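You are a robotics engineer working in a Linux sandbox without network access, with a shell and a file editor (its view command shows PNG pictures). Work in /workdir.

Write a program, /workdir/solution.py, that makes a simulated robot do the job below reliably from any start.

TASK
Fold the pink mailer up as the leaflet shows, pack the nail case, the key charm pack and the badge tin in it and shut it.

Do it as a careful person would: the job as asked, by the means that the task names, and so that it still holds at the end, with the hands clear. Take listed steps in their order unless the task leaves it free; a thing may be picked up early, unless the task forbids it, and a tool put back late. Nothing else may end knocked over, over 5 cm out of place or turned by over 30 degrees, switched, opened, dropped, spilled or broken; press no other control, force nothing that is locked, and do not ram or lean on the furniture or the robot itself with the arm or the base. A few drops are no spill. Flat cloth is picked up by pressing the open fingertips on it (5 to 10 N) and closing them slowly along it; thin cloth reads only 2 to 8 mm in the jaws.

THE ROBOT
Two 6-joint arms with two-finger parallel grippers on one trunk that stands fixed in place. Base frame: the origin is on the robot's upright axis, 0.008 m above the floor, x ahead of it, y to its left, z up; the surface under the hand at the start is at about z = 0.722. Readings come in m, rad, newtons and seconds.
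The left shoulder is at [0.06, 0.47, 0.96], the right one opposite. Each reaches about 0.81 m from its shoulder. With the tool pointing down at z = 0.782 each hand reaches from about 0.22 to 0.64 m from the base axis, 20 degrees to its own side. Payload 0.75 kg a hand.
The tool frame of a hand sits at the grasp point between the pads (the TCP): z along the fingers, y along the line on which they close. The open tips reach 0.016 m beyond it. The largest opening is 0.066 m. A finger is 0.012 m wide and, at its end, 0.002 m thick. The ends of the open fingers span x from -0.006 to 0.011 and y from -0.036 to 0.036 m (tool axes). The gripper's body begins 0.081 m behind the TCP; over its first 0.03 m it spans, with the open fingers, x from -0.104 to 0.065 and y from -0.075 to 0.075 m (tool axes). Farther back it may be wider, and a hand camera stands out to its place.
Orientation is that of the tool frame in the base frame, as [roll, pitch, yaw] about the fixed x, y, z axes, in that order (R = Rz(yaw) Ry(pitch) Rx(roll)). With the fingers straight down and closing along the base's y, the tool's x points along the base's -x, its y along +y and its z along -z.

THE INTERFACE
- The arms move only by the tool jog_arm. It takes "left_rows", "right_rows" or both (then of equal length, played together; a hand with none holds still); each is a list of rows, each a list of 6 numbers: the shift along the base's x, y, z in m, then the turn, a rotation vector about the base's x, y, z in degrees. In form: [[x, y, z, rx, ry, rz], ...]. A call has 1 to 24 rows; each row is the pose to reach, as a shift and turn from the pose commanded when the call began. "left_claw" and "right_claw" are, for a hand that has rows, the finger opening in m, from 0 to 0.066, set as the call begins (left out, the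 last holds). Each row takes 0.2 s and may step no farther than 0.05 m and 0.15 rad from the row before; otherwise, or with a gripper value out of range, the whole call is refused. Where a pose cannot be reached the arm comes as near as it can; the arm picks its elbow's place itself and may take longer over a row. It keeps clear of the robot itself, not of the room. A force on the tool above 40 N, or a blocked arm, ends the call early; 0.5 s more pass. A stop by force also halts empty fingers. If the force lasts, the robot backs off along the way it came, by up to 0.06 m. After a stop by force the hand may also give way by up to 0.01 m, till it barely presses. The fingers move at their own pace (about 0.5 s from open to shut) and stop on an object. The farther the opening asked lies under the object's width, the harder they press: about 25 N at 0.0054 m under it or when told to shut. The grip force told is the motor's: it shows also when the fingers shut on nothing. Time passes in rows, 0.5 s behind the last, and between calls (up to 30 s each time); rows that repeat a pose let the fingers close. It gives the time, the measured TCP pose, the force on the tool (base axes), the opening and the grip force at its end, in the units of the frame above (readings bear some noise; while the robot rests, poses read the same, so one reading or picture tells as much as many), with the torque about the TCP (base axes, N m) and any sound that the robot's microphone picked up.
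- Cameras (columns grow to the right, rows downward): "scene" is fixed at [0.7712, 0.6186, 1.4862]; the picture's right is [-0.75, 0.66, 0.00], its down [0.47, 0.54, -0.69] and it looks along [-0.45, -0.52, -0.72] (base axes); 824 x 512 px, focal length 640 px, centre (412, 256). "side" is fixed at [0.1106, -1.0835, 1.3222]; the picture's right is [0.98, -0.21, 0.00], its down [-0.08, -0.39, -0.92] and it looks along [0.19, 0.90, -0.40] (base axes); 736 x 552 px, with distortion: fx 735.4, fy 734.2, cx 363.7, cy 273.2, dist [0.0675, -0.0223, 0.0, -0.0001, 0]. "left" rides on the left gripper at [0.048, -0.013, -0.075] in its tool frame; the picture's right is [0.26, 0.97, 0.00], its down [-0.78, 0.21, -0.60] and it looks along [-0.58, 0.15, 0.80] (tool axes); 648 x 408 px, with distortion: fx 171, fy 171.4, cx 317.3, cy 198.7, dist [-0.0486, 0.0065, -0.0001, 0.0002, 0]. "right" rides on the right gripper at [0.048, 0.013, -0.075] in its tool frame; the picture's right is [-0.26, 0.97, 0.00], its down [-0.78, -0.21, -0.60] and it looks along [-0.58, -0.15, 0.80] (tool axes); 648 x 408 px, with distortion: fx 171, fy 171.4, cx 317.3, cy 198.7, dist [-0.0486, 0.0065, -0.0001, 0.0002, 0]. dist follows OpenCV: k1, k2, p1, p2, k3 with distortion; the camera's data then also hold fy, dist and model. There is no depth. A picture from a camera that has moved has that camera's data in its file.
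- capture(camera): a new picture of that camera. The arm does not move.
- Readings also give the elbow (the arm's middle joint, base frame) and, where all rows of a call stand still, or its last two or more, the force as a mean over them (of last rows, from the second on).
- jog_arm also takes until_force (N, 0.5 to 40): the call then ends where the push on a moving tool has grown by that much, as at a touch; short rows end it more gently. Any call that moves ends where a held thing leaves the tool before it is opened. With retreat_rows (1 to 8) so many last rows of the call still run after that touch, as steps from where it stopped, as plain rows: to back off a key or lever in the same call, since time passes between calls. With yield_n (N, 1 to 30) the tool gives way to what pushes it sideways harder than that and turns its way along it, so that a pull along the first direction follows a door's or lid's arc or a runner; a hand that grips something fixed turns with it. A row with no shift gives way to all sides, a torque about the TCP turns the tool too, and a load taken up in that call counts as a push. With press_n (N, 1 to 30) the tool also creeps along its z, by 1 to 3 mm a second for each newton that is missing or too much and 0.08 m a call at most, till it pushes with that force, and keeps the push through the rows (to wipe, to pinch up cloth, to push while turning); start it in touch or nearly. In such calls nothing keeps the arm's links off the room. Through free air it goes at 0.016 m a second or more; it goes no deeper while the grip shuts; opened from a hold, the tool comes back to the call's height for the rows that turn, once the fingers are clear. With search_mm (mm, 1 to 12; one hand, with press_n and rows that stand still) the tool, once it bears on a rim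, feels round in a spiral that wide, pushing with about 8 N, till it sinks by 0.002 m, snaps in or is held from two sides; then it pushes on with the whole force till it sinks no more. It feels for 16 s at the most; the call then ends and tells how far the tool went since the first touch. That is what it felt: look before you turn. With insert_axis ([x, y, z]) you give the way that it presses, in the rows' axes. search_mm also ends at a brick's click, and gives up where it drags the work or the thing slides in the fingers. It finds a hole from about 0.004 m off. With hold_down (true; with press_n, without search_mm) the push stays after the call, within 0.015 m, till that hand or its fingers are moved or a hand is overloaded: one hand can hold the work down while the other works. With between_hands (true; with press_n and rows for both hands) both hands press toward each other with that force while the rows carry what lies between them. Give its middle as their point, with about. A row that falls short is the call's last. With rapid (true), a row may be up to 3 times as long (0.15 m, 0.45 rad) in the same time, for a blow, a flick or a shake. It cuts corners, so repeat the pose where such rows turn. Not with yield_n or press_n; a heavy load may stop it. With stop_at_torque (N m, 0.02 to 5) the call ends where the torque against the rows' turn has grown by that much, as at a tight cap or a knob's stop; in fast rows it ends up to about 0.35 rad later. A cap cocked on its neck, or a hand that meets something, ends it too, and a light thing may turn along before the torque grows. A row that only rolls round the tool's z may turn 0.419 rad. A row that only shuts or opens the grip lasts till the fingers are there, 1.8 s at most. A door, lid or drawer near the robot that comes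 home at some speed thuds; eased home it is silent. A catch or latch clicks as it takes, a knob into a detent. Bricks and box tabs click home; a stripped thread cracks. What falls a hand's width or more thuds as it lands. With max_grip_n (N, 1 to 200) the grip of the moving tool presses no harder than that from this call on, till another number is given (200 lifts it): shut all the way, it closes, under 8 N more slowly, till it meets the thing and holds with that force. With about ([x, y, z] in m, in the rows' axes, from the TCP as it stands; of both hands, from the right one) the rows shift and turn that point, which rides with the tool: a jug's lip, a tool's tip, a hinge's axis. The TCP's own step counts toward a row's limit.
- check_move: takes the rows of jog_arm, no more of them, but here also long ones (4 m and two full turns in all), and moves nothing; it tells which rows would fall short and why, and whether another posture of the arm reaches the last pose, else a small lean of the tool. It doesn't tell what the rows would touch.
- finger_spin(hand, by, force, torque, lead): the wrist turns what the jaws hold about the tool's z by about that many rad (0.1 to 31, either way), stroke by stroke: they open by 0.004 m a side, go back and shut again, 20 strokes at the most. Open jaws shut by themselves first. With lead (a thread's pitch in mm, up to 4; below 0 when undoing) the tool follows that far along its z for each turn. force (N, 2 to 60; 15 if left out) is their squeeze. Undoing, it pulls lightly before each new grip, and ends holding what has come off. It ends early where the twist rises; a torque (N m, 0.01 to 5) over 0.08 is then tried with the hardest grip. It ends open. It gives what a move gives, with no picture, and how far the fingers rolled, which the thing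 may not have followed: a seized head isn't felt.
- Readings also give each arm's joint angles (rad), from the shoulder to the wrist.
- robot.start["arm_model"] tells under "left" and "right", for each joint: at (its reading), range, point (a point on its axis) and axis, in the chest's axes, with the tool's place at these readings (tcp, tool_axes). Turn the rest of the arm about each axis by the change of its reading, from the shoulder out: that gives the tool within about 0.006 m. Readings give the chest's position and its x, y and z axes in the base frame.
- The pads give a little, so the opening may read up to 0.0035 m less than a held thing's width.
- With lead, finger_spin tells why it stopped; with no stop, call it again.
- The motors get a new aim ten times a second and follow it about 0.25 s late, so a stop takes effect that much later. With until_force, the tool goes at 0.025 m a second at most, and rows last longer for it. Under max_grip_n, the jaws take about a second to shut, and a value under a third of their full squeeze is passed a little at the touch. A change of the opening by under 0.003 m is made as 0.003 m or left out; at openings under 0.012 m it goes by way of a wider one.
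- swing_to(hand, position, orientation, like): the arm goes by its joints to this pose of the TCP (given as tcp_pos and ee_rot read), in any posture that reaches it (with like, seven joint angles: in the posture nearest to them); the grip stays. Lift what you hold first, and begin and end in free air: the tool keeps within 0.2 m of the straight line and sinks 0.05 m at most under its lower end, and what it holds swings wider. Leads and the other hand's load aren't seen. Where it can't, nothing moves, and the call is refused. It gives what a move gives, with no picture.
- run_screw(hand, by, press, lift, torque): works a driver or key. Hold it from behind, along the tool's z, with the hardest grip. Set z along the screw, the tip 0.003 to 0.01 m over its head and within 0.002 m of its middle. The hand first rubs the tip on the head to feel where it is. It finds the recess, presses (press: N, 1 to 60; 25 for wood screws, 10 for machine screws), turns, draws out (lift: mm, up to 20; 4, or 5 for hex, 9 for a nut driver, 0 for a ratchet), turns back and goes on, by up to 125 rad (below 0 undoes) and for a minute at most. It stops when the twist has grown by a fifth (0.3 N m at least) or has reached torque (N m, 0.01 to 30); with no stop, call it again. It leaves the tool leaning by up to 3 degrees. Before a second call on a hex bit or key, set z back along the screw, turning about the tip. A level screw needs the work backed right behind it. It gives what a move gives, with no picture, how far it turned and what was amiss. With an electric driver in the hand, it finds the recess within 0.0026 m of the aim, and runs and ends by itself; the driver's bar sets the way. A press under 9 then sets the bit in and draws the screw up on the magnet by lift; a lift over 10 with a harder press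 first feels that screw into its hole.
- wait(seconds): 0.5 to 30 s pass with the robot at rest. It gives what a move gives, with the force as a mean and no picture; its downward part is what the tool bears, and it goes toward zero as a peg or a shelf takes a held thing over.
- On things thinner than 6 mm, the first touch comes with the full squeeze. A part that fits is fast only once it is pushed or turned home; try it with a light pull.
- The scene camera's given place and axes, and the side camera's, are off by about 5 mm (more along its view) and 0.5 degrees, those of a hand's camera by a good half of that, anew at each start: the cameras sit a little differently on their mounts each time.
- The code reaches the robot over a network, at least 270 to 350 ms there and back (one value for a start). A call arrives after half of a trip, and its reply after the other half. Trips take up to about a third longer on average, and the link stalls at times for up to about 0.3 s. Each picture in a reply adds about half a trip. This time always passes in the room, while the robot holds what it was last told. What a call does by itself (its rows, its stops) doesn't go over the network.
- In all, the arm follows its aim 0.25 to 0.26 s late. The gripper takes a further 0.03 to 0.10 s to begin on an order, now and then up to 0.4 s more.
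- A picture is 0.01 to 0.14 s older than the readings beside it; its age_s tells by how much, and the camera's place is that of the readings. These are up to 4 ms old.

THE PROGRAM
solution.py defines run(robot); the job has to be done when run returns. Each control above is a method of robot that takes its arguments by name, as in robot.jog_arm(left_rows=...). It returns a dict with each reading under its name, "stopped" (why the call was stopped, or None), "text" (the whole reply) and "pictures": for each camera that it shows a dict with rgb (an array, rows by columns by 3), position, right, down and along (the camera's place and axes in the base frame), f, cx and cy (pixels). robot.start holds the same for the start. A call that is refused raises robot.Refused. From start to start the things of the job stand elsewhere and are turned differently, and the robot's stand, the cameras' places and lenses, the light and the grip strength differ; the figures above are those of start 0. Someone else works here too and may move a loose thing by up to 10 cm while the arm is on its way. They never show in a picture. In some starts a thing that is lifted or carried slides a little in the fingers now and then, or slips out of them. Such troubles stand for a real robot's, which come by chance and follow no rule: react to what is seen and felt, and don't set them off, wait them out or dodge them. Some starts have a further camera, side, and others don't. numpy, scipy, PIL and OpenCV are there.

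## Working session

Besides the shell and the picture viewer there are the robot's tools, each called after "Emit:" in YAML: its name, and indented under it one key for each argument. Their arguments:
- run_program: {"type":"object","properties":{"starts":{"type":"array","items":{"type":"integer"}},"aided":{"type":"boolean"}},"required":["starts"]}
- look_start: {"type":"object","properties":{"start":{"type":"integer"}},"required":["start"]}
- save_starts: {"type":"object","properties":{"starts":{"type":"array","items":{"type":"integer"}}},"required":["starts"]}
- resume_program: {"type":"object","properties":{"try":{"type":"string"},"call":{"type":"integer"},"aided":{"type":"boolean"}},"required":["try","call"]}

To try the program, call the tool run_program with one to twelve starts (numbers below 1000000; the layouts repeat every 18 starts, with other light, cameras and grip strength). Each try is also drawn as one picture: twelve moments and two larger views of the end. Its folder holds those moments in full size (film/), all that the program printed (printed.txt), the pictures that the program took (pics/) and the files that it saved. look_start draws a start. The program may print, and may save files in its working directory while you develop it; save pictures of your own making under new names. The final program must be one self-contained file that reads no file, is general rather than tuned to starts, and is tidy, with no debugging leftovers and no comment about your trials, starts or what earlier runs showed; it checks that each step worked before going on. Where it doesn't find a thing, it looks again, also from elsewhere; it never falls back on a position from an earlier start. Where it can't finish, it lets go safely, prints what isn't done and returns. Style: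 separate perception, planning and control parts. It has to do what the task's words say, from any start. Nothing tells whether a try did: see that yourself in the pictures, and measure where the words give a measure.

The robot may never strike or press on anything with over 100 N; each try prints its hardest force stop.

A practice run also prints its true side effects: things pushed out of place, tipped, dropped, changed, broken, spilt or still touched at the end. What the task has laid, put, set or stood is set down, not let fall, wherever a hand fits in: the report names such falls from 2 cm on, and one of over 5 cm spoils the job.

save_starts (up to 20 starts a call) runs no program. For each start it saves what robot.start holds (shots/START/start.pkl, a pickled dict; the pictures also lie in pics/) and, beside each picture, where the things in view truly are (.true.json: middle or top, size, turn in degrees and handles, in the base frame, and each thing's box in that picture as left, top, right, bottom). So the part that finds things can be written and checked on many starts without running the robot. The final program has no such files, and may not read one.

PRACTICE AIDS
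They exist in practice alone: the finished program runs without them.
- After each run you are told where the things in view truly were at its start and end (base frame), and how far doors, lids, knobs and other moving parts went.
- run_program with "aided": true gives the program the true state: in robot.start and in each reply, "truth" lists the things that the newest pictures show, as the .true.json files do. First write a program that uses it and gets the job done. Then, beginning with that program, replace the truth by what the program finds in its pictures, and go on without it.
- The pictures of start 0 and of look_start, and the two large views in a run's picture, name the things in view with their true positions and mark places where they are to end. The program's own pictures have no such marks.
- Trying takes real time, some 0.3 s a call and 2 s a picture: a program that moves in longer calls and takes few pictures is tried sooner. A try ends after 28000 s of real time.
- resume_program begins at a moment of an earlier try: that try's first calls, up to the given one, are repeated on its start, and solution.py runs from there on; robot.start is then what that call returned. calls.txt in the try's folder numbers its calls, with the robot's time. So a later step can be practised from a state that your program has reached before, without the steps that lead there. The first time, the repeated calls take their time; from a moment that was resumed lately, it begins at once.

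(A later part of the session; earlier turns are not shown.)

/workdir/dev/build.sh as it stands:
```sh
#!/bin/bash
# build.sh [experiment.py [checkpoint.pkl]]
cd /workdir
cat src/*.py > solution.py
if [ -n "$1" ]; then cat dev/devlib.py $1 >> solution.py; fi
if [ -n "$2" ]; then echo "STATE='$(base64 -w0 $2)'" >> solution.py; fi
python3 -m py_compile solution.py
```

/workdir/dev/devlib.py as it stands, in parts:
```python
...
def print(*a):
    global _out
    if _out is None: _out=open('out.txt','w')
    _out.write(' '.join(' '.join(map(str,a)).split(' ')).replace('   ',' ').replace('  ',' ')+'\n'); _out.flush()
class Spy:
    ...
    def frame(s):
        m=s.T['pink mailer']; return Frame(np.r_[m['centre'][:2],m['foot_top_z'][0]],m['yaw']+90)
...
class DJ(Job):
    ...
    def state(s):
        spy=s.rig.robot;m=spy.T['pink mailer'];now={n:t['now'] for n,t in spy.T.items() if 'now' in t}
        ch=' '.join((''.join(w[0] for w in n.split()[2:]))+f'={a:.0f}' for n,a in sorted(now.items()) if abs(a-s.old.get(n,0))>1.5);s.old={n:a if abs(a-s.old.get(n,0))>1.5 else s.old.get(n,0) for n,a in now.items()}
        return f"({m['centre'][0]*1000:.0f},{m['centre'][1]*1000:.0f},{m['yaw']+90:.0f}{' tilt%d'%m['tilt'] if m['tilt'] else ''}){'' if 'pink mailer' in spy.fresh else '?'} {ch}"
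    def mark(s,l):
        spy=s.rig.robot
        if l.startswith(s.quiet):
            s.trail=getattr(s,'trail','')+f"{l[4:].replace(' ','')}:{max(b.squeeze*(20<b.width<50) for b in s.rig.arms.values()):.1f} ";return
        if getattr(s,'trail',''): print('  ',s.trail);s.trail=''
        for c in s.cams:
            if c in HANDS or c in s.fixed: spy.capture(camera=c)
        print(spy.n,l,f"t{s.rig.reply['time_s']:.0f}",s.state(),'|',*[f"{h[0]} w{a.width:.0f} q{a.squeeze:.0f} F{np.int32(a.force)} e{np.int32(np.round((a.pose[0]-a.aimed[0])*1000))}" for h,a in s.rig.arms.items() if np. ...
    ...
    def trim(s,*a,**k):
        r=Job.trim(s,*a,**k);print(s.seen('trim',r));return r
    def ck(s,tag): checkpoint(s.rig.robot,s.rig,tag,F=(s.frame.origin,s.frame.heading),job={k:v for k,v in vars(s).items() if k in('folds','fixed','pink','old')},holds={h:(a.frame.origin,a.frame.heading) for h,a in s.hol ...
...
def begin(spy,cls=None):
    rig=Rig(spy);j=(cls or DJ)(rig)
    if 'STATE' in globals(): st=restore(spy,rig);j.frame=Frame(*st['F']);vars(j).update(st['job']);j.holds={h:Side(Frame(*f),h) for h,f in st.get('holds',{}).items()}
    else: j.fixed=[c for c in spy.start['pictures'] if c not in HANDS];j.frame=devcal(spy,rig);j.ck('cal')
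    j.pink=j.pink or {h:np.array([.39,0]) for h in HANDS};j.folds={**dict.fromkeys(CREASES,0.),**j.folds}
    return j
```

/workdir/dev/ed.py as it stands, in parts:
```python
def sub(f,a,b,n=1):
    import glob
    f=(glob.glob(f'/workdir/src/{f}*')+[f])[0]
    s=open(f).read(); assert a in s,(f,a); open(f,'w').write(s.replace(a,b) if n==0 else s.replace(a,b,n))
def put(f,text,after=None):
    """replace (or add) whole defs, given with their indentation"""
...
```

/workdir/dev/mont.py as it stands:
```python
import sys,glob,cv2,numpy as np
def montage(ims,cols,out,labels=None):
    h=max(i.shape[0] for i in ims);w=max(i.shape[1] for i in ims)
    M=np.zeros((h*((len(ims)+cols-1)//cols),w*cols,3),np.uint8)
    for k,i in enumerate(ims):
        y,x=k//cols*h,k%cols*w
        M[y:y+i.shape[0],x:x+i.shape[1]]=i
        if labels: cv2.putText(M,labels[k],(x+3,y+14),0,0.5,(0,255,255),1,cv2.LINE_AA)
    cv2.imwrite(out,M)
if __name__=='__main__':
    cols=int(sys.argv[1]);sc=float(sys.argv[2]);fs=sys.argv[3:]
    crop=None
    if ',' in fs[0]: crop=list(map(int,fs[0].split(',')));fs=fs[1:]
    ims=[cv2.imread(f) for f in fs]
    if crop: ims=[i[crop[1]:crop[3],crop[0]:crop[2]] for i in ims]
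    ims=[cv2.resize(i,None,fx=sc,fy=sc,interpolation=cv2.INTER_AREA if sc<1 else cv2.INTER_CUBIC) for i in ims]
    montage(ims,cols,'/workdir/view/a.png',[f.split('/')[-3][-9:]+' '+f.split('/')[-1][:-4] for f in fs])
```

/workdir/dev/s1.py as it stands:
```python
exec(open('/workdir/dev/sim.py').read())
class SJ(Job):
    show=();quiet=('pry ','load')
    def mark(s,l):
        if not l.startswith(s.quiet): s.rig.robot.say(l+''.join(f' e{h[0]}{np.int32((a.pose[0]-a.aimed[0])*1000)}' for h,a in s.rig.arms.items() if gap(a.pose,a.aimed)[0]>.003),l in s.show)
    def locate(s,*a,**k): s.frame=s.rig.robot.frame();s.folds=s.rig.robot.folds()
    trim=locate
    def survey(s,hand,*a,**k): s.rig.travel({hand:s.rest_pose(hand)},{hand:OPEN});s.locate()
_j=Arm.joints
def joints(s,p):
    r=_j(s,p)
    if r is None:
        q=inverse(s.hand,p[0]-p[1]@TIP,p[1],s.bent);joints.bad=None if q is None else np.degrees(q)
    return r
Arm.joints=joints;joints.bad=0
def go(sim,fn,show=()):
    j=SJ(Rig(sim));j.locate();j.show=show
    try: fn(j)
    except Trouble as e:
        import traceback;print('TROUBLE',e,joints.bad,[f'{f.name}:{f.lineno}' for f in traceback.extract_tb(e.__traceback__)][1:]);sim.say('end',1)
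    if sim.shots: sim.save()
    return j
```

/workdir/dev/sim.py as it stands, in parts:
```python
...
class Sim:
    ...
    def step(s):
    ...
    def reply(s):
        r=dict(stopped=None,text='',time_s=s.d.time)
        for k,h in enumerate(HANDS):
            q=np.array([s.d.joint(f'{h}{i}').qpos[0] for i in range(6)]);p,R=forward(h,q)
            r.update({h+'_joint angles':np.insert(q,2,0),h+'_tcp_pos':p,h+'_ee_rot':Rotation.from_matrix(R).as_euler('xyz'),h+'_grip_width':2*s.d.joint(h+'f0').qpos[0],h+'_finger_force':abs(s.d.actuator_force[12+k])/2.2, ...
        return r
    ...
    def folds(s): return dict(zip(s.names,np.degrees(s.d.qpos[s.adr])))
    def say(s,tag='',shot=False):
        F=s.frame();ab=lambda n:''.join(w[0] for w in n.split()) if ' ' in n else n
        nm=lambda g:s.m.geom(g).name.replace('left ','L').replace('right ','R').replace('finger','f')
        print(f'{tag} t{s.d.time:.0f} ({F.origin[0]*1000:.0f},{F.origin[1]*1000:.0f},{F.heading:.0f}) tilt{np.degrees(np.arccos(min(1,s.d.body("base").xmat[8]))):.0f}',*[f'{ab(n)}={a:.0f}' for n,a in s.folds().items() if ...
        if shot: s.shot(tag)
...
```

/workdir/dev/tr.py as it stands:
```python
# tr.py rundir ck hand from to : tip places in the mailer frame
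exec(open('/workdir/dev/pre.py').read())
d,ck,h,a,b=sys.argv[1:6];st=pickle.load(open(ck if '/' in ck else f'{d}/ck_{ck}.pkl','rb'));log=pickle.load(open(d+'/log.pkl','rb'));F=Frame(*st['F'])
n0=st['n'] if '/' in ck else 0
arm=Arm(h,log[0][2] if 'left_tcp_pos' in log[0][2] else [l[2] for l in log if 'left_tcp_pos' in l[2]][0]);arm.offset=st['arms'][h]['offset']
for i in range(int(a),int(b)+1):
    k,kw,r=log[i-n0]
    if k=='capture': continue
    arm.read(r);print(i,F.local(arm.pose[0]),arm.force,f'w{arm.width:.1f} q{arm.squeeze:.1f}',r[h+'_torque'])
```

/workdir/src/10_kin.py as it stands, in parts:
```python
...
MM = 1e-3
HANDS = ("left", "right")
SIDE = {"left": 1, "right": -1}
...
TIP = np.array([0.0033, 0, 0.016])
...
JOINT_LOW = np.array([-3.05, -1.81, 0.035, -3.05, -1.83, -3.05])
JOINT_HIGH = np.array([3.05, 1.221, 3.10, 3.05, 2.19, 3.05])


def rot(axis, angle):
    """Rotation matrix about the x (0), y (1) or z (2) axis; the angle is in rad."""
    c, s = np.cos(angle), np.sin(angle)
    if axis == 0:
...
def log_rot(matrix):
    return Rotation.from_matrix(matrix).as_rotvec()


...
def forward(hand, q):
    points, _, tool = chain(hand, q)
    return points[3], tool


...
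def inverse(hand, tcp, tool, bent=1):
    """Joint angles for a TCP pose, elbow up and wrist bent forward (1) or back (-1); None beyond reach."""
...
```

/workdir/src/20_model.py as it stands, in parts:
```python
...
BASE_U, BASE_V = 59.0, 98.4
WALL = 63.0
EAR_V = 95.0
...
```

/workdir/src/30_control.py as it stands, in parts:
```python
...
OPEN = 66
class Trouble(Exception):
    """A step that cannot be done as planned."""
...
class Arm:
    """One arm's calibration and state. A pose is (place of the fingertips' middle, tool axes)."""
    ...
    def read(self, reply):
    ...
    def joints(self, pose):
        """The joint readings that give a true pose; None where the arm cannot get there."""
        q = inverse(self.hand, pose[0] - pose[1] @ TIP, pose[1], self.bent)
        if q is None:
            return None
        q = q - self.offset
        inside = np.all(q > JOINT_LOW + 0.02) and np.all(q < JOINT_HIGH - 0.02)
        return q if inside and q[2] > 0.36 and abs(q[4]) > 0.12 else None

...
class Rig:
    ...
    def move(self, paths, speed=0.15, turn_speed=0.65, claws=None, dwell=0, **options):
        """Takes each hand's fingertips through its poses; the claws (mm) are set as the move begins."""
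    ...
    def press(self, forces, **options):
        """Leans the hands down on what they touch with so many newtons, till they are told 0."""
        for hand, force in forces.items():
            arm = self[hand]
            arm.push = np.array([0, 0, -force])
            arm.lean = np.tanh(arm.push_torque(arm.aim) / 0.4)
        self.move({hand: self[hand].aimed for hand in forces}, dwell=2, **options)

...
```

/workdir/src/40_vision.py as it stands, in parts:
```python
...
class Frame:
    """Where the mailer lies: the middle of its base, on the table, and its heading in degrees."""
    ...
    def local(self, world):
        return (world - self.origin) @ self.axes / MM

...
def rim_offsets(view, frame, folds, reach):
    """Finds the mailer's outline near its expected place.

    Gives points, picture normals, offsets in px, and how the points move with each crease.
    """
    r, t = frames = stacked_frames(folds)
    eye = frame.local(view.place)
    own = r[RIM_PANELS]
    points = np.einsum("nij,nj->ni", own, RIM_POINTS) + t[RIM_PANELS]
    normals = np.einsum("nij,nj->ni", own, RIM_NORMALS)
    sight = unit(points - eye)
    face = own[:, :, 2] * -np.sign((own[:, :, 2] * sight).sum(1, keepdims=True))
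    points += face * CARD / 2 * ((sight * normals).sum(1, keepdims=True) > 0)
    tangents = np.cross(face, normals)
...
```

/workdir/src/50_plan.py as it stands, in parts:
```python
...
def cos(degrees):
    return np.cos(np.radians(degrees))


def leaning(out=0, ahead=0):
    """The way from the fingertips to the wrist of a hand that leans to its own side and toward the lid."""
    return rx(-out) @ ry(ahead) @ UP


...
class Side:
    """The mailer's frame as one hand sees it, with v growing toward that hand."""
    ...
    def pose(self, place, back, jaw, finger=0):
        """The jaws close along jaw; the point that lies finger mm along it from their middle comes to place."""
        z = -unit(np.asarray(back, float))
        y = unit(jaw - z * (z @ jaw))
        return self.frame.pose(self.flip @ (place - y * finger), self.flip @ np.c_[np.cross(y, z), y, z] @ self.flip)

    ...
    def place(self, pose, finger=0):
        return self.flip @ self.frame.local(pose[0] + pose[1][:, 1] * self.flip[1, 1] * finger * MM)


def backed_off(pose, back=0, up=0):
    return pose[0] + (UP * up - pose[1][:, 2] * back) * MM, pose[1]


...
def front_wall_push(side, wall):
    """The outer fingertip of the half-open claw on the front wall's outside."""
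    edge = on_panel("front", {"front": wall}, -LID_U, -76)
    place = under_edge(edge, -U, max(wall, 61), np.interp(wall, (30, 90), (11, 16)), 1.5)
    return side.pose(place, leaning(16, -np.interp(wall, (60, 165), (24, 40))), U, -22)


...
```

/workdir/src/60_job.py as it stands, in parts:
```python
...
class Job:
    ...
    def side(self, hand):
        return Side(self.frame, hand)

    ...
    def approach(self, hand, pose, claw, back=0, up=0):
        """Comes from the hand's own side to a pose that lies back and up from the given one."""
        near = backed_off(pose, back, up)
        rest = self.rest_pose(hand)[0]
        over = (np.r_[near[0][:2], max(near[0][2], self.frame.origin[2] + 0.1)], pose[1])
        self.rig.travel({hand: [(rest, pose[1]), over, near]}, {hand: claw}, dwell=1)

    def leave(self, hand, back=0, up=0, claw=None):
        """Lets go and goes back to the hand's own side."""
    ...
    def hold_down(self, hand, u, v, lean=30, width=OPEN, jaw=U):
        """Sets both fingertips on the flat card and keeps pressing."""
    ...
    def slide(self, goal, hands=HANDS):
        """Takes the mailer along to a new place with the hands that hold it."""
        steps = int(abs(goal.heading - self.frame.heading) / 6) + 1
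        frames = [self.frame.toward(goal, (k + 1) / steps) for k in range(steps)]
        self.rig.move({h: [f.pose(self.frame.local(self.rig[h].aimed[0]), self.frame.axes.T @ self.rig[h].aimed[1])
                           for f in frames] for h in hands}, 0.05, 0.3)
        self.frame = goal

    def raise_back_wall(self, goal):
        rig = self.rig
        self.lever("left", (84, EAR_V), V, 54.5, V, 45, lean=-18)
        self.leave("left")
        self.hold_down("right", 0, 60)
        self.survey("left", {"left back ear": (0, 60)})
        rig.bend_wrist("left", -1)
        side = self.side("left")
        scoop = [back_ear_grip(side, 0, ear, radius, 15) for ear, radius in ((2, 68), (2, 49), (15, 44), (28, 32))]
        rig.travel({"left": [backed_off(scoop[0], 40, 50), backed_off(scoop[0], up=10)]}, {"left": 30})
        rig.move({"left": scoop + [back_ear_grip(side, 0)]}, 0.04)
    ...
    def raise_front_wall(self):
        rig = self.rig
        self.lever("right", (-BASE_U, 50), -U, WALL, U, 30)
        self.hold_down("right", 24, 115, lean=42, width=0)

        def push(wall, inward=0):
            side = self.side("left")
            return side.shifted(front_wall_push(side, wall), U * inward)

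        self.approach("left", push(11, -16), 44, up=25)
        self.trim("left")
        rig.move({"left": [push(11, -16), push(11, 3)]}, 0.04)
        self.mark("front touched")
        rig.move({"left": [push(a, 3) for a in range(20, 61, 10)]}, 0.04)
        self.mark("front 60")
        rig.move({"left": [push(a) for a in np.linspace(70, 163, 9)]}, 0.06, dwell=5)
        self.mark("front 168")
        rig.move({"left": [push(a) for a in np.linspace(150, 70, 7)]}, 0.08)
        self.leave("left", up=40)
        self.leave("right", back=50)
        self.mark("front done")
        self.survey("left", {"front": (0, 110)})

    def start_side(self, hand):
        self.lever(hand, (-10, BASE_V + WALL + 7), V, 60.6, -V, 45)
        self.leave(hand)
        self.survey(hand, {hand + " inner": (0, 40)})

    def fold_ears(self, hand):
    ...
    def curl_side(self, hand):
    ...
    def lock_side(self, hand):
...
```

Emit:
resume_program:
  try: "016_start8"
  call: 95
  aided: true

```text
start 8: the program ran to its end; ended at 217 s after 17 calls; force stops 0; side effects: order box right side is still touched; picture: runs/021_start8/film.png
truly, at the start (base frame, m): pink mailer middle [0.322, 0.01, 0.737], turned -88.0 degrees; nail case middle [0.356, -0.318, 0.744], turned 114.0 degrees; pink mailer inside top [0.326, 0.01, 0.739], turned -88.0 degrees; key charm pack middle [0.466, -0.349, 0.745], turned 92.0 degrees; badge tin middle [0.431, 0.263, 0.745], turned 9.0 degrees; pink mailer right inner wall middle [0.33, -0.189, 0.737], turned to 0.0 degrees (shut 90.0, open 0.0); pink mailer right wall top middle [0.328, -0.155, 0.737], turned to 0.0 degrees (shut 90.0, open 0.0); pink mailer right outer wall middle [0.327, -0.12, 0.737], turned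 to -0.0 degrees (shut 90.0, open 0.0); pink mailer front wall middle [0.232, 0.006, 0.737], turned to -0.0 degrees (shut 90.0, open 0.0); pink mailer right front ear middle [0.238, -0.115, 0.737], turned to -0.0 degrees (shut 90.0, open 0.0); pink mailer left front ear middle [0.228, 0.127, 0.737], turned to -0.0 degrees (shut 90.0, open 0.0); pink mailer left outer wall middle [0.316, 0.14, 0.737], turned to -0.0 degrees (shut 90.0, open 0.0); pink mailer right back ear middle [0.416, -0.108, 0.737], turned to 0.0 degrees (shut 90.0, open 0.0); pink mailer left wall top middle [0.315, 0.175, 0.737], turned to 0.0 degrees (shut 90.0, open 0.0); pink mailer back wall middle [0.412, 0.014, 0.737], turned to -0.0 degrees (shut 90.0, open 0.0); pink mailer left back ear middle [0.406, 0.135, 0.737], turned to 0.0 degrees (shut 90.0, open 0.0)
truly, at the end (base frame, m): pink mailer middle [0.393, 0.007, 0.737], turned -96.0 degrees; nail case middle [0.356, -0.318, 0.744], turned 114.0 degrees; pink mailer inside top [0.397, 0.006, 0.739], turned -96.0 degrees; key charm pack middle [0.466, -0.349, 0.745], turned 92.0 degrees; badge tin middle [0.433, 0.265, 0.745], turned 13.0 degrees; pink mailer right outer wall middle [0.38, -0.122, 0.737], turned to -0.0 degrees (shut 90.0, open 0.0); pink mailer right back ear middle [0.45, -0.12, 0.766], turned to -9.0 degrees (shut 90.0, open 0.0); pink mailer right wall top middle [0.377, -0.157, 0.737], turned to 0.0 degrees (shut 90.0, open 0.0); pink mailer right inner wall middle [0.373, -0.191, 0.737], turned to 0.2 degrees (shut 90.0, open 0.0); pink mailer right front ear middle [0.293, -0.105, 0.74], turned to 1.2 degrees (shut 90.0, open 0.0); pink mailer front wall middle [0.304, 0.016, 0.74], turned to 4.8 degrees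 (shut 90.0, open 0.0); pink mailer right lid wing middle [0.466, -0.111, 0.856], turned to -0.1 degrees (shut 90.0, open 0.0); pink mailer back wall middle [0.459, 0.0, 0.768], turned to 78.2 degrees (shut 90.0, open 0.0); pink mailer lid middle [0.477, -0.002, 0.855], turned to -0.0 degrees (shut 90.0, open 0.0); pink mailer left front ear middle [0.317, 0.136, 0.74], turned to 0.8 degrees (shut 90.0, open 0.0); pink mailer tuck flap middle [0.494, -0.003, 0.939], turned to -0.0 degrees (shut 90.0, open 0.0)
truly, parts that move: pink mailer right inner wall turns from 90 (shut) to 0 (open) degrees: 0 at the start, 0 to 0.2 on the way, 0.2 at the end; pink mailer right wall top turns from 90 (shut) to 0 (open) degrees: 0 at the start, -0.1 to 0 on the way, 0 at the end; pink mailer right outer wall turns from 90 (shut) to 0 (open) degrees: -0 at the start, -0 to -0 on the way, -0 at the end; pink mailer front wall turns from 90 (shut) to 0 (open) degrees: -0 at the start, -0 to 4.8 on the way, 4.8 at the end; pink mailer right front ear turns from 90 (shut) to 0 (open) degrees: -0 at the start, -0 to 1.3 on the way, 1.2 at the end; pink mailer left front ear turns from 90 (shut) to 0 (open) degrees: -0 at the start, -0 to 0.9 on the way, 0.8 at the end; pink mailer left outer wall turns from 90 (shut) to 0 (open) degrees: -0 at the start, -0 to 0.7 on the way, 0.2 at the end; pink mailer right back ear turns from 90 (shut) to 0 (open) degrees: 0 at the start, -9.1 to 0 on the way, -9 at the end
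```

```bash
cd /workdir; dev/o 200
```

```text
== runs/021_start8
97 survey [213.0, 0.94] d[-8. -5.3 0.5] -1.2 (395,10,-5) bw=80 lbe=4 rbe=-9
99 trim [111.0, 0.99] d[-5.4 -3.6 0.7] -1.2 
105 levered t199 (389,7,-6) fw=5 | r w42 q0 F[ 0 -1 11] e[ 2 -2 -4]
NOTE 112 ["left hand out of reach, approached as far as the arm can: row 18 (row 18: the arm would meet the robot's body; short by 0.019 m and 0.0 rad)"]
Traceback (most recent call last):
 File "solution.py", line 1078, in run
 try: main(spy)
  ~~~~^^^^^
 File "solution.py", line 1130, in main
 j.raise_front_wall(); j.ck('front')
 ~~~~~~~~~~~~~~~~~~^^
 File "solution.py", line 980, in raise_front_wall
 self.approach("left", push(11, -16), 44, up=25)
 ~~~~~~~~~~~~~^^^^^^^^^^^^^^^^^^^^^^^^^^^^^^^^^^
 File "solution.py", line 885, in approach
 self.rig.travel({hand: [(rest, pose[1]), over, near]}, {hand: claw}, dwell=1)
 ~~~~~~~~~~~~~~~^^^^^^^^^^^^^^^^^^^^^^^^^^^^^^^^^^^^^^^^^^^^^^^^^^^^^^^^^^^^^^
 File "solution.py", line 411, in travel
 self.move(dense, speed, claws=claws, **options)
 ~~~~~~~~~^^^^^^^^^^^^^^^^^^^^^^^^^^^^^^^^^^^^^^
 File "solution.py", line 399, in move
 raise Trouble(self.reply["stopped"] or "a hand fell short of its path")
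<run_path>.Trouble: a hand fell short of its path
```

```bash
cd /workdir; python3 dev/tr.py runs/021_start8 runs/016_start8/ck_back.pkl right 100 107
cat > dev/e14.py <<'EOF'
def main(spy):
    import re
    j=begin(spy);rig=j.rig;h='left';arm=rig[h]
    def free(pose):
        tcp,tool=arm.command;p,r=forward(h,inverse(h,pose[0]-pose[1]@TIP,pose[1]))
        t=spy.robot.check_move(left_rows=[np.r_[p-tcp,np.degrees(log_rot(r@tool.T))].tolist()])['text']
        return 'body' not in t
    S=Side(Frame((0,0,0),0),h)
    for y,z,lean,tilt,jaw in((0,740,0,0,U),(0,780,0,0,U),(0,760,0,0,U),(0,740,0,0,V),(0,740,0,0,-V),(200,740,0,0,U),(0,740,0,24,U),(0,780,0,24,U),(0,820,0,24,U),(0,740,16,24,U),(-76,740,16,24,U),(0,740,0,40,U),(0,780,0,40,U),(0,820,0,40,U),(0,740,0,40,V),(0,780,0,40,V),(0,780,0,60,V),(200,740,50,0,U)):
        lo,hi=90,420
        for _ in range(7):
            m=(lo+hi)/2
            try: ok=free(S.pose(np.array([m,y,z]),leaning(lean,-tilt),jaw))
            except Exception as e: ok=True
            lo,hi=(lo,m) if ok else (m,hi)
        p,R=S.pose(np.array([hi,y,z]),leaning(lean,-tilt),jaw)
        print(y,z,lean,tilt,jaw,round(hi),'wrist',(p-R[:,2]*.2157)*1000)
EOF
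dev/build.sh dev/e14.py runs/016_start8/ck_back.pkl
```

```text
100 [-98.1 -52.    7.1] [ -8.2 -15.    4.7] w65.9 q0.1 [-0.3, 0.05, -0.01]
101 [-97.6 -50.6   2.9] [ -7.8 -13.9   4.8] w65.9 q0.0 [-0.35, 0.15, 0.01]
102 [-98.6 -52.4   1.4] [ 6.2 12.8 14.5] w65.9 q0.0 [0.23, -0.58, 0.01]
103 [-98.4 -53.5   1.3] [-4.9 -8.7 15.4] w62.8 q5.1 [0.03, -0.31, 0.02]
104 [-92.4 -54.5  13.6] [ 0.1 -1.9 11.3] w42.5 q0.1 [-0.2, 0.01, 0.08]
106 [-96.2 -52.9  22.2] [ 4.7  6.6 -7. ] w65.9 q0.0 [-0.17, 0.24, 0.08]
107 [-100.   -50.2   75.6] [10.  19.9 -4.8] w65.9 q0.1 [-0.26, 0.13, -0.02]
```

Emit:
resume_program:
  try: "016_start8"
  call: 95
  aided: true

```text
start 8: the program ran to its end; ended at 227 s after 126 calls; force stops 0; side effects: none; picture: runs/022_start8/film.png
truly, at the start (base frame, m): pink mailer middle [0.322, 0.01, 0.737], turned -88.0 degrees; nail case middle [0.356, -0.318, 0.744], turned 114.0 degrees; pink mailer inside top [0.326, 0.01, 0.739], turned -88.0 degrees; key charm pack middle [0.466, -0.349, 0.745], turned 92.0 degrees; badge tin middle [0.431, 0.263, 0.745], turned 9.0 degrees; pink mailer right inner wall middle [0.33, -0.189, 0.737], turned to 0.0 degrees (shut 90.0, open 0.0); pink mailer right wall top middle [0.328, -0.155, 0.737], turned to 0.0 degrees (shut 90.0, open 0.0); pink mailer right outer wall middle [0.327, -0.12, 0.737], turned to -0.0 degrees (shut 90.0, open 0.0); pink mailer front wall middle [0.232, 0.006, 0.737], turned to -0.0 degrees (shut 90.0, open 0.0); pink mailer right front ear middle [0.238, -0.115, 0.737], turned to -0.0 degrees (shut 90.0, open 0.0); pink mailer left front ear middle [0.228, 0.127, 0.737], turned to -0.0 degrees (shut 90.0, open 0.0); pink mailer left outer wall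 middle [0.316, 0.14, 0.737], turned to -0.0 degrees (shut 90.0, open 0.0); pink mailer right back ear middle [0.416, -0.108, 0.737], turned to 0.0 degrees (shut 90.0, open 0.0); pink mailer left wall top middle [0.315, 0.175, 0.737], turned to 0.0 degrees (shut 90.0, open 0.0); pink mailer back wall middle [0.412, 0.014, 0.737], turned to -0.0 degrees (shut 90.0, open 0.0); pink mailer left back ear middle [0.406, 0.135, 0.737], turned to 0.0 degrees (shut 90.0, open 0.0)
truly, at the end (base frame, m): pink mailer middle [0.395, 0.01, 0.737], turned -95.0 degrees; nail case middle [0.356, -0.318, 0.744], turned 114.0 degrees; pink mailer inside top [0.399, 0.01, 0.739], turned -95.0 degrees; key charm pack middle [0.466, -0.349, 0.745], turned 92.0 degrees; badge tin middle [0.433, 0.265, 0.745], turned 13.0 degrees; pink mailer right inner wall middle [0.377, -0.188, 0.737], turned to 0.2 degrees (shut 90.0, open 0.0); pink mailer right lid wing middle [0.464, -0.107, 0.857], turned to -0.1 degrees (shut 90.0, open 0.0); pink mailer right wall top middle [0.38, -0.154, 0.737], turned to -0.1 degrees (shut 90.0, open 0.0); pink mailer right back ear middle [0.452, -0.117, 0.766], turned to -9.1 degrees (shut 90.0, open 0.0); pink mailer right outer wall middle [0.383, -0.119, 0.737], turned to 0.0 degrees (shut 90.0, open 0.0); pink mailer right front ear middle [0.295, -0.102, 0.738], turned to 1.3 degrees (shut 90.0, open 0.0); pink mailer lid middle [0.474, 0.003, 0.856], turned to -0.0 degrees (shut 90.0, open 0.0); pink mailer tuck flap middle [0.488, 0.001, 0.94], turned to -0.0 degrees (shut 90.0, open 0.0); pink mailer left lid wing middle [0.484, 0.113, 0.857], turned to 0.0 degrees (shut 90.0, open 0.0); pink mailer back wall middle [0.459, 0.004, 0.769],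 turned to 80.3 degrees (shut 90.0, open 0.0); pink mailer front wall middle [0.305, 0.018, 0.737], turned to 0.1 degrees (shut 90.0, open 0.0)
truly, parts that move: pink mailer right inner wall turns from 90 (shut) to 0 (open) degrees: 0 at the start, 0 to 0.2 on the way, 0.2 at the end; pink mailer right wall top turns from 90 (shut) to 0 (open) degrees: 0 at the start, -0.1 to 0 on the way, -0.1 at the end; pink mailer right outer wall turns from 90 (shut) to 0 (open) degrees: -0 at the start, -0 to -0 on the way, 0 at the end; pink mailer front wall turns from 90 (shut) to 0 (open) degrees: -0 at the start, -0 to 0.1 on the way, 0.1 at the end; pink mailer right front ear turns from 90 (shut) to 0 (open) degrees: -0 at the start, -0 to 1.3 on the way, 1.3 at the end; pink mailer left front ear turns from 90 (shut) to 0 (open) degrees: -0 at the start, -0 to -0 on the way, -0 at the end; pink mailer left outer wall turns from 90 (shut) to 0 (open) degrees: -0 at the start, -0 to -0 on the way, -0 at the end; pink mailer right back ear turns from 90 (shut) to 0 (open) degrees: 0 at the start, -9.1 to 0 on the way, -9.1 at the end
```

```bash
cd /workdir; dev/o 200
```

```text
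== runs/022_start8
0 740 0 0 [1. 0. 0.] 252 wrist [252.4 0. 955.7]
0 780 0 0 [1. 0. 0.] 216 wrist [216.3 0. 995.7]
0 760 0 0 [1. 0. 0.] 219 wrist [218.9 0. 975.7]
0 740 0 0 [0. 1. 0.] 237 wrist [237. 0. 955.7]
0 740 0 0 [-0. -1. -0.] 209 wrist [208.6 0. 955.7]
200 740 0 0 [1. 0. 0.] 252 wrist [252.4 200. 955.7]
0 740 0 24 [1. 0. 0.] 294 wrist [205.9 0. 937.1]
0 780 0 24 [1. 0. 0.] 283 wrist [195.6 0. 977.1]
0 820 0 24 [1. 0. 0.] 216 wrist [ 128.6 0. 1017.1]
0 740 16 24 [1. 0. 0.] 93 wrist [ 4.8 54.3 929.4]
-76 740 16 24 [1. 0. 0.] 93 wrist [ 4.8 -21.7 929.4]
0 740 0 40 [1. 0. 0.] 309 wrist [170.5 0. 905.2]
0 780 0 40 [1. 0. 0.] 93 wrist [-46.1 0. 945.2]
0 820 0 40 [1. 0. 0.] 126 wrist [-12.6 0. 985.2]
0 740 0 40 [0. 1. 0.] 93 wrist [-46.1 0. 905.2]
0 780 0 40 [0. 1. 0.] 93 wrist [-46.1 0. 945.2]
0 780 0 60 [0. 1. 0.] 93 wrist [-94.2 0. 887.9]
200 740 50 0 [1. 0. 0.] 247 wrist [247.3 365.2 878.6]
```

```bash
cd /workdir; cat > /tmp/a.py <<'EOF'
exec(open('/workdir/dev/pre.py').read())
for d,ck in(('runs/020_start8','cal'),('runs/021_start8','back')):
    st=pickle.load(open(f'runs/016_start8/ck_{ck}.pkl','rb'));log=[l for l in pickle.load(open(d+'/log.pkl','rb')) if l[0]!='capture']
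    for i,(k,kw,r) in enumerate(log):
        if kw.get('max_grip_n',99)<20:
            h='left' if 'left_rows' in kw else 'right';o=[]
            for m in range(i-3,i+3):
                a=Arm(h,log[m][2]);a.offset=st['arms'][h]['offset'];p,R=a.pose
                o.append(f"z{(p[2]-st['F'][0][2])*1000:.1f} dip{-R[2,1]*a.width*SIDE[h]*(1 if ck=='cal' else -1):.1f} w{a.width:.1f} q{a.squeeze}")
            print(h,' | '.join(o),f"dt{r['time_s']-log[i-1][2]['time_s']:.1f}",len(kw[h+'_rows']))
EOF
python3 /tmp/a.py; python3 dev/mont.py 2 1 runs/021_start8/c099_right.png runs/020_start8/c046_left.png; ls runs/020_start8 | tr '\n' ' '
```

```text
left z7.5 dip2.0 w65.9 q0.0 | z3.0 dip2.0 w65.9 q0.1 | z2.6 dip1.9 w65.9 q0.1 | z2.5 dip1.8 w60.1 q7.1 | z7.9 dip-8.1 w60.1 q6.6 | z23.4 dip-35.9 w58.5 q4.3 dt2.7 6
left z10.8 dip2.1 w60.1 q0.0 | z5.2 dip2.2 w60.1 q0.0 | z3.6 dip2.3 w60.1 q0.0 | z3.5 dip2.1 w52.6 q8.6 | z8.9 dip-7.0 w51.9 q6.7 | z16.0 dip-19.8 w51.5 q5.8 dt2.1 6
right z9.1 dip3.3 w65.9 q0.0 | z4.4 dip3.3 w65.9 q0.0 | z0.6 dip2.7 w65.5 q0.1 | z0.8 dip2.4 w58.1 q7.9 | z6.3 dip-7.3 w58.1 q7.2 | z22.1 dip-34.9 w57.7 q6.4 dt2.2 6
right z10.7 dip2.4 w60.1 q0.1 | z5.9 dip2.4 w60.1 q0.0 | z2.9 dip2.3 w60.1 q0.5 | z2.9 dip2.2 w55.0 q7.9 | z7.9 dip-7.1 w54.6 q7.4 | z15.1 dip-20.4 w53.8 q3.9 dt2.1 6
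right z7.1 dip2.1 w65.9 q0.1 | z2.9 dip2.1 w65.9 q0.0 | z1.4 dip2.3 w65.9 q0.0 | z1.3 dip2.0 w62.8 q5.1 | z13.6 dip-20.2 w42.5 q0.1 | z22.2 dip-31.4 w65.9 q0.0 dt1.8 5
c034_left.png c039_left.png c046_left.png c051_left.png c058_left.png c064_right.png c071_right.png c078_right.png c083_right.png c090_right.png calls.txt film film.png log.pkl out.txt pics printed.txt solution.py 
```

View /workdir/view/a.png

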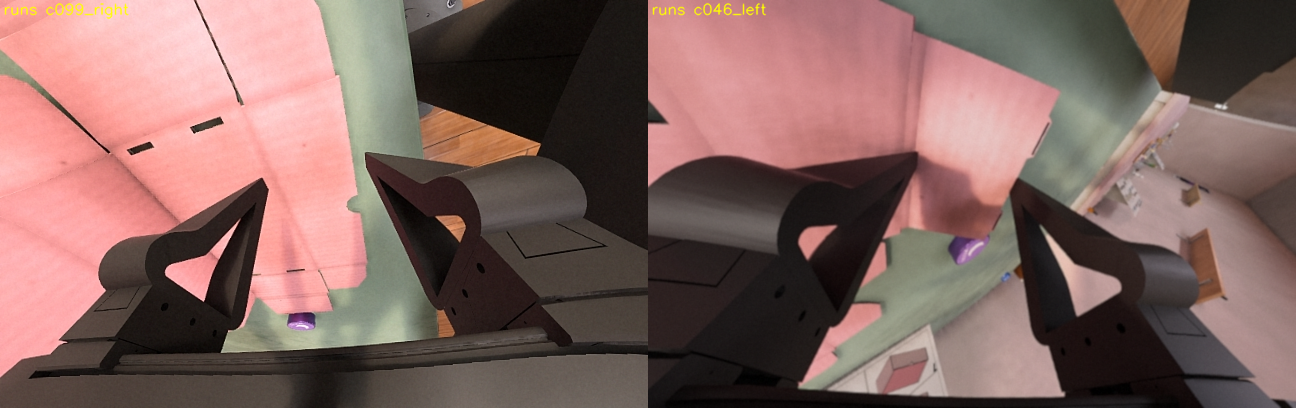

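```bash
cd /workdir
cat > /tmp/p.py <<'EOF'
exec(open('/workdir/dev/ed.py').read())
sub('10','''JOINT_HIGH = np.array([3.05, 1.221, 3.10, 3.05, 2.19, 3.05])
''','''JOINT_HIGH = np.array([3.05, 1.221, 3.10, 3.05, 2.19, 3.05])
HAND_CORNERS = np.array([(x, y * s, z) for s in (1, -1) for x, y, z in (
    (25, 75, -81), (25, 75, -105), (-25, 75, -81), (-25, 75, -105), (65, 25, -72), (65, 25, -105),
    (-104, 22, -98), (-114, 22, -120))]) * MM
PLATFORM_X, PLATFORM_Z = 0.179, 0.861
''')
put('10','''
def meets_platform(hand, q):
    tcp, tool = forward(hand, q)
    corners = tcp + HAND_CORNERS @ tool.T
    return bool(np.any((corners[:, 0] < PLATFORM_X) & (corners[:, 2] < PLATFORM_Z)))
''','forward')
sub('30','abs(q[4]) > 0.12 else None','abs(q[4]) > 0.12 and not meets_platform(self.hand, q) else None')
put('60','''
    def lever(self, hand, name, crease, outward, length, jaw, roll, goal, lean=0):
        """Turns a flat flap up by pinching it from its crease to its cut edge, till it rests at the goal angle."""
        rig, arm = self.rig, self.rig[hand]
        wide = min(OPEN, length + 6)

        def grip(width, turn):
            return lever(self.side(hand), crease, outward, jaw, width, turn, lean=lean)

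        self.approach(hand, grip(wide, 0), wide, up=25)
        for _ in range(5):
            rest = self.folds[name]
            self.trim(hand)
            rig.move({hand: backed_off(grip(wide, 0), up=5)}, 0.05)
            rig.move({hand: grip(wide, 0)}, 0.02)
            rig.press({hand: 18})
            span = length * cos(rest) - 1
            rig.move({hand: grip(span, 0.5)}, 0.005, claws={hand: 0}, max_grip_n=10, dwell=6)
            self.mark("pry C")
            for turn in np.linspace(0, roll, 5)[1:]:
                if arm.joints(grip(span, turn)) is None:
                    break
                rig.move({hand: grip(span, turn)}, turn_speed=0.25, claws={hand: 0})
                self.mark(f"pry {turn:.0f}")
                if arm.width < span - 9:
                    break
                self.folds[name] = max(rest, rest_angle(rest + turn))
            arm.push = np.zeros(3)
            rig.move({hand: backed_off(arm.aimed, up=4)}, 0.01, claws={hand: wide}, max_grip_n=200, dwell=1)
            rig.move({hand: [backed_off(arm.aimed, up=15), backed_off(grip(wide, 0), up=45)]})
            self.mark("levered")
            if self.folds[name] >= goal:
                return
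        raise Trouble(f"the {name} flap would not lift")

    def shift(self, hand, goal):
        """Drags the mailer to the goal with one hand's fingertips."""
        self.hold_down(hand, -18, 40, 22)
        self.rig.press({hand: 12})
        self.slide(goal, [hand])
        self.leave(hand, up=40)
        self.survey(hand)
''')
put('20','''
def rest_angle(bent):
    """Where a crease springs back to after it was bent so far."""
    return max(0.0, 0.55 * (bent - 8))
''','stacked_frames')
sub('60','self.lever("left", (84, EAR_V), V, 54.5, V, 45, lean=-18)','self.lever("left", "left back ear", (84, EAR_V), V, 54.5, V, 44, 14, lean=-18)')
sub('60','self.lever("right", (-BASE_U, 50), -U, WALL, U, 30)','self.lever("right", "front", (-BASE_U, 50), -U, WALL, U, 30, 15)')
sub('60','self.lever(hand, (-10, BASE_V + WALL + 7), V, 60.6, -V, 45)','self.lever(hand, hand + " inner", (-10, BASE_V + WALL + 7), V, 60.6, -V, 44, 16)')
sub('60','push(11, -16), 44, up=25','push(rest, -14), 56, up=25')
sub('60','[push(11, -16), push(11, 3)]','[push(rest, -14), push(rest, 3)]')
sub('60','''
        def push(wall, inward=0):''','''        rest = self.folds["front"] - 1

        def push(wall, inward=0):''')
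sub('60','range(20, 61, 10)','range(30, 61, 10)')
sub('50','max(wall, 61), np.interp(wall, (30, 90), (11, 16)), 1.5)','max(wall, 65), 15, 1.5)')
sub('50','(60, 165), (24, 40))), U, -22)','(30, 60, 165), (20, 26, 40))), U, -28)')
sub('/workdir/dev/devlib.py','''{max(b.squeeze*(20<b.width<50) for b in s.rig.arms.values()):.1f} "''','''{'q%.0f/w%.1f'%max((b.squeeze,b.width) for b in s.rig.arms.values() if b.push.any())} "''')
EOF
python3 /tmp/p.py
cat > dev/e12.py <<'EOF'
def main(spy):
    j=begin(spy); j.survey('left',{'back':(40,100)})
    j.shift('right',Frame((.41,0,j.frame.origin[2]),0));print(j.frame.origin*1000,j.frame.heading)
    j.raise_front_wall(); j.ck('front')
    for h in HANDS: j.start_side(h)
    j.hold_down('left',0,58,6,jaw=-V); j.ck('held')
    j.fold_ears('right'); j.ck('ears')
    j.curl_side('right'); j.ck('curl')
    j.lock_side('right'); j.ck('lock')
EOF
cat > dev/pf.py <<'EOF'
# pf.py eN.py "x,y,heading" "{folds}" [show marks] : dry run in the surrogate, prints only trouble and the last state
exec(open('/workdir/dev/s1.py').read())
import io,contextlib
exec(open(sys.argv[1]).read())
SJ.ck=lambda s,t:None
def f(j):
    global begin
    begin=lambda spy:j
    main(None);j.rig.robot.old={};j.rig.robot.say('END')
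b=io.StringIO()
with contextlib.redirect_stdout(b): go(Sim(eval(sys.argv[2]),eval(sys.argv[3])),f,sys.argv[4:])
open('/tmp/pf.txt','w').write(b.getvalue());print(*b.getvalue().split('\n')[-3:],sep='\n')
EOF
python3 dev/pf.py dev/e12.py .389,.005,-6 "{'back':80}"; dev/build.sh dev/e12.py runs/016_start8/ck_back.pkl
```

```text
side (90, 180) er[-3  1  4] t201 (410,4,-4) tilt0 front=79 rt=90 ri=90 | base/Lf0:5 base/Lf1:7 Router/Rf1:28 Rinner/Rf0:24
END t201 (410,4,-4) tilt0 front=79 back=76 lid=-2 li=21 rfe=90 rbe=90 ro=89 rt=90 ri=90 |
```

Emit:
resume_program:
  try: "016_start8"
  call: 95
  aided: true

```text
start 8: the program ran to its end; ended at 221 s after 21 calls; force stops 0; side effects: none; picture: runs/023_start8/film.png
truly, at the start (base frame, m): pink mailer middle [0.322, 0.01, 0.737], turned -88.0 degrees; nail case middle [0.356, -0.318, 0.744], turned 114.0 degrees; pink mailer inside top [0.326, 0.01, 0.739], turned -88.0 degrees; key charm pack middle [0.466, -0.349, 0.745], turned 92.0 degrees; badge tin middle [0.431, 0.263, 0.745], turned 9.0 degrees; pink mailer right inner wall middle [0.33, -0.189, 0.737], turned to 0.0 degrees (shut 90.0, open 0.0); pink mailer right wall top middle [0.328, -0.155, 0.737], turned to 0.0 degrees (shut 90.0, open 0.0); pink mailer right outer wall middle [0.327, -0.12, 0.737], turned to -0.0 degrees (shut 90.0, open 0.0); pink mailer front wall middle [0.232, 0.006, 0.737], turned to -0.0 degrees (shut 90.0, open 0.0); pink mailer right front ear middle [0.238, -0.115, 0.737], turned to -0.0 degrees (shut 90.0, open 0.0); pink mailer left front ear middle [0.228, 0.127, 0.737], turned to -0.0 degrees (shut 90.0, open 0.0); pink mailer left outer wall middle [0.316, 0.14, 0.737], turned to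 -0.0 degrees (shut 90.0, open 0.0); pink mailer right back ear middle [0.416, -0.108, 0.737], turned to 0.0 degrees (shut 90.0, open 0.0); pink mailer left wall top middle [0.315, 0.175, 0.737], turned to 0.0 degrees (shut 90.0, open 0.0); pink mailer back wall middle [0.412, 0.014, 0.737], turned to -0.0 degrees (shut 90.0, open 0.0); pink mailer left back ear middle [0.406, 0.135, 0.737], turned to 0.0 degrees (shut 90.0, open 0.0)
truly, at the end (base frame, m): pink mailer middle [0.404, 0.007, 0.737], turned -93.0 degrees; nail case middle [0.356, -0.318, 0.744], turned 114.0 degrees; pink mailer inside top [0.408, 0.007, 0.739], turned -93.0 degrees; key charm pack middle [0.466, -0.349, 0.745], turned 92.0 degrees; badge tin middle [0.433, 0.266, 0.745], turned 14.0 degrees; pink mailer front wall middle [0.313, 0.011, 0.738], turned to 0.4 degrees (shut 90.0, open 0.0); pink mailer right front ear middle [0.309, -0.11, 0.738], turned to 1.2 degrees (shut 90.0, open 0.0); pink mailer right outer wall middle [0.398, -0.123, 0.737], turned to 0.0 degrees (shut 90.0, open 0.0); pink mailer right wall top middle [0.396, -0.158, 0.737], turned to -0.1 degrees (shut 90.0, open 0.0); pink mailer back wall middle [0.47, 0.004, 0.768], turned to 76.5 degrees (shut 90.0, open 0.0); pink mailer right back ear middle [0.468, -0.117, 0.766], turned to -9.1 degrees (shut 90.0, open 0.0); pink mailer right inner wall middle [0.395, -0.192, 0.737], turned to 0.2 degrees (shut 90.0, open 0.0); pink mailer left front ear middle [0.32, 0.132, 0.738], turned to 0.8 degrees (shut 90.0, open 0.0); pink mailer lid middle [0.491, 0.003, 0.854], turned to 0.0 degrees (shut 90.0, open 0.0); pink mailer left outer wall middle [0.409, 0.137, 0.737], turned to 0.0 degrees (shut 90.0, open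 0.0); pink mailer right lid wing middle [0.486, -0.107, 0.855], turned to -0.1 degrees (shut 90.0, open 0.0)
truly, parts that move: pink mailer right inner wall turns from 90 (shut) to 0 (open) degrees: 0 at the start, 0 to 0.2 on the way, 0.2 at the end; pink mailer right wall top turns from 90 (shut) to 0 (open) degrees: 0 at the start, -0.1 to 0 on the way, -0.1 at the end; pink mailer right outer wall turns from 90 (shut) to 0 (open) degrees: -0 at the start, -0 to -0 on the way, 0 at the end; pink mailer front wall turns from 90 (shut) to 0 (open) degrees: -0 at the start, -0 to 14.5 on the way, 0.4 at the end; pink mailer right front ear turns from 90 (shut) to 0 (open) degrees: -0 at the start, -0 to 1.3 on the way, 1.2 at the end; pink mailer left front ear turns from 90 (shut) to 0 (open) degrees: -0 at the start, -0 to 0.9 on the way, 0.8 at the end; pink mailer left outer wall turns from 90 (shut) to 0 (open) degrees: -0 at the start, -0 to 0.7 on the way, 0 at the end; pink mailer right back ear turns from 90 (shut) to 0 (open) degrees: 0 at the start, -9.1 to 0 on the way, -9.1 at the end
```

```bash
cd /workdir; dev/o 200
```

```text
== runs/023_start8
97 survey [215.0, 0.94] d[-7.9 -5.5 0.5] -1.2 (395,10,-5) bw=80 lbe=4 rbe=-9
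107 survey [238.0, 0.7] d[-6.6 -4.2 0.5] -1.1 (410,9,-2) bw=77
[403.4 4.8 736.5] -3.1247439921044786
109 trim [118.0, 0.91] d[-5.1 -4.2 0.9] -1.2 
NOTE 116 ['stopped in row 3 (right hand): the held thing left the tool; the commanded pose is now the measured one']
Traceback (most recent call last):
 File "solution.py", line 1115, in run
 try: main(spy)
  ~~~~^^^^^
 File "solution.py", line 1168, in main
 j.raise_front_wall(); j.ck('front')
 ~~~~~~~~~~~~~~~~~~^^
 File "solution.py", line 1009, in raise_front_wall
 self.lever("right", "front", (-BASE_U, 50), -U, WALL, U, 30, 15)
 ~~~~~~~~~~^^^^^^^^^^^^^^^^^^^^^^^^^^^^^^^^^^^^^^^^^^^^^^^^^^^^^^
 File "solution.py", line 943, in lever
 rig.move({hand: grip(span, turn)}, turn_speed=0.25, claws={hand: 0})
 ~~~~~~~~^^^^^^^^^^^^^^^^^^^^^^^^^^^^^^^^^^^^^^^^^^^^^^^^^^^^^^^^^^^^
 File "solution.py", line 414, in move
 raise Trouble(self.reply["stopped"] or "a hand fell short of its path")
<run_path>.Trouble: stopped in row 3 (right hand): the held thing left the tool; the commanded pose is now the measured one
```

```bash
cd /workdir; cat > dev/tr.py <<'EOF'
# tr.py rundir ck hand from to [part] : tip places in the mailer frame
exec(open('/workdir/dev/pre.py').read())
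d,ck,h,a,b=sys.argv[1:6];st=pickle.load(open(ck if '/' in ck else f'{d}/ck_{ck}.pkl','rb'));log=pickle.load(open(d+'/log.pkl','rb'));F=Frame(*st['F'])
n0=st['n'] if '/' in ck else 0
arm=Arm(h,log[0][2] if 'left_tcp_pos' in log[0][2] else [l[2] for l in log if 'left_tcp_pos' in l[2]][0]);arm.offset=st['arms'][h]['offset']
for i in range(int(a),int(b)+1):
    k,kw,r=log[i-n0]
    if k=='capture': continue
    T={t['name']:t for t in r.get('truth',[])};m=T.get('pink mailer',{})
    arm.read(r);print(i,F.local(arm.pose[0]),np.int32(arm.force),f'w{arm.width:.1f} q{arm.squeeze:.1f} dip{arm.pose[1][2,1]*arm.width:.1f}',m.get('centre'),m.get('yaw'),m.get('tilt'),[T.get('pink mailer '+n,{}).get('now') for n in sys.argv[6:]])
EOF
python3 dev/tr.py runs/023_start8 runs/016_start8/ck_back.pkl right 100 116 "front wall"
```

```text
100 [-25.7 -43.3   5.7] [ -7 -10   6] w65.9 q0.1 dip-0.4 [0.395, 0.01, 0.737] -95.0 0 [0.1]
101 [-27.4 -45.4   4.3] [11 14 14] w65.9 q0.1 dip0.1 [0.394, 0.008, 0.737] -95.0 0 [0.1]
102 [-27.6 -45.9   4.4] [ 6  9 11] w65.9 q0.1 dip0.1 [0.394, 0.008, 0.737] -95.0 0 [0.1]
103 [-10.4 -47.5   4.5] [-14  -9  16] w65.1 q0.1 dip0.6 [0.408, 0.01, 0.737] -93.0 0 [0.1]
104 [ -1.9 -49.2   6.6] [-8 -8  0] w65.9 q0.1 dip0.1 [0.41, 0.009, 0.737] -92.0 0 [0.1]
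105 [  16.9 -246.3  189.4] [14  7 -1] w65.9 q0.0 dip0.1 [0.41, 0.009, 0.737] -92.0 0 [None]
106 [  18.  -248.7  189.6] [10  5 -2] w65.9 q0.1 dip-0.4 [0.41, 0.009, 0.737] -92.0 0 [None]
108 [-83.4 -55.9  28.4] [2 4 5] w65.9 q0.0 dip-2.0 [0.41, 0.009, 0.737] -92.0 0 [0.1]
110 [-81.5 -55.7   9.2] [ -6 -10   5] w65.9 q0.1 dip-2.2 [0.41, 0.009, 0.737] -92.0 0 [0.1]
111 [-81.2 -56.1   3.6] [ -8 -15   5] w65.9 q0.1 dip-2.0 [0.41, 0.009, 0.737] -92.0 0 [0.1]
112 [-81.5 -56.6   1.1] [ 8 17 15] w65.9 q0.2 dip-2.2 [0.41, 0.009, 0.737] -92.0 0 [0.1]
113 [-81.  -58.2   1.2] [ -7 -11  17] w61.2 q7.5 dip-1.6 [0.409, 0.008, 0.737] -92.0 0 [0.3]
114 [-80.8 -58.2   5.2] [ -9 -13  17] w61.2 q9.4 dip6.2 [0.409, 0.008, 0.737] -92.0 0 [7.5]
115 [-79.9 -57.8   9.2] [ -9 -12  17] w61.2 q8.9 dip13.7 [0.409, 0.008, 0.737] -92.0 0 [14.5]
116 [-75.1 -61.4  10.2] [ -8 -12   0] w35.9 q0.0 dip12.8 [0.404, 0.007, 0.737] -93.0 0 [0.4]
```

```bash
cd /workdir; cat > dev/e13.py <<'EOF'
def main(spy):
    j=begin(spy);rig=j.rig;j.survey('left',{'back':(40,100)})
    for h,dip,grip in (('right',1.9,10),('right',2.7,10),('left',2.3,10)):
        arm=rig[h];out=[];w0=66;L=63
        P=lambda w,a:lever(j.side(h),(-59,50),-U,U,w,a,dip,0)
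        def log(t):
            m=spy.T['pink mailer'];out.append(f"\n{t} w{arm.width:.1f} q{arm.squeeze} in{j.side(h).place(arm.pose,arm.width/2)} F{np.int32(arm.force)} T{rig.reply[h+'_torque'][1]} h{-np.degrees(np.arcsin(arm.pose[1][2,1]))*SIDE[h]:.1f} a{spy.T['pink mailer front wall']['now']} b{spy.T['pink mailer back wall']['now']} {m['centre'][0]} t{m['tilt']}")
        try:
            j.approach(h,P(w0,0),66,up=25);j.trim(h)
            rig.move({h:backed_off(P(w0,0),up=5)},.05);rig.move({h:P(w0,0)},.02);rig.press({h:18});log('P')
            rig.move({h:P(L-1,0)},.005,claws={h:0},max_grip_n=grip,dwell=6);log('C')
            for a in (8,14,16,18,20,22,26): rig.move({h:P(L-1,a)},turn_speed=.25);log(a)
        except Trouble as e: log('lost')
        arm.push=np.zeros(3);rig.move({h:backed_off(arm.aimed,up=30)},.03,claws={h:66},max_grip_n=200)
        print(h,dip,*out,j.state());j.leave(h)
EOF
dev/build.sh dev/e13.py runs/016_start8/ck_back.pkl
```

```text
(no output)
```

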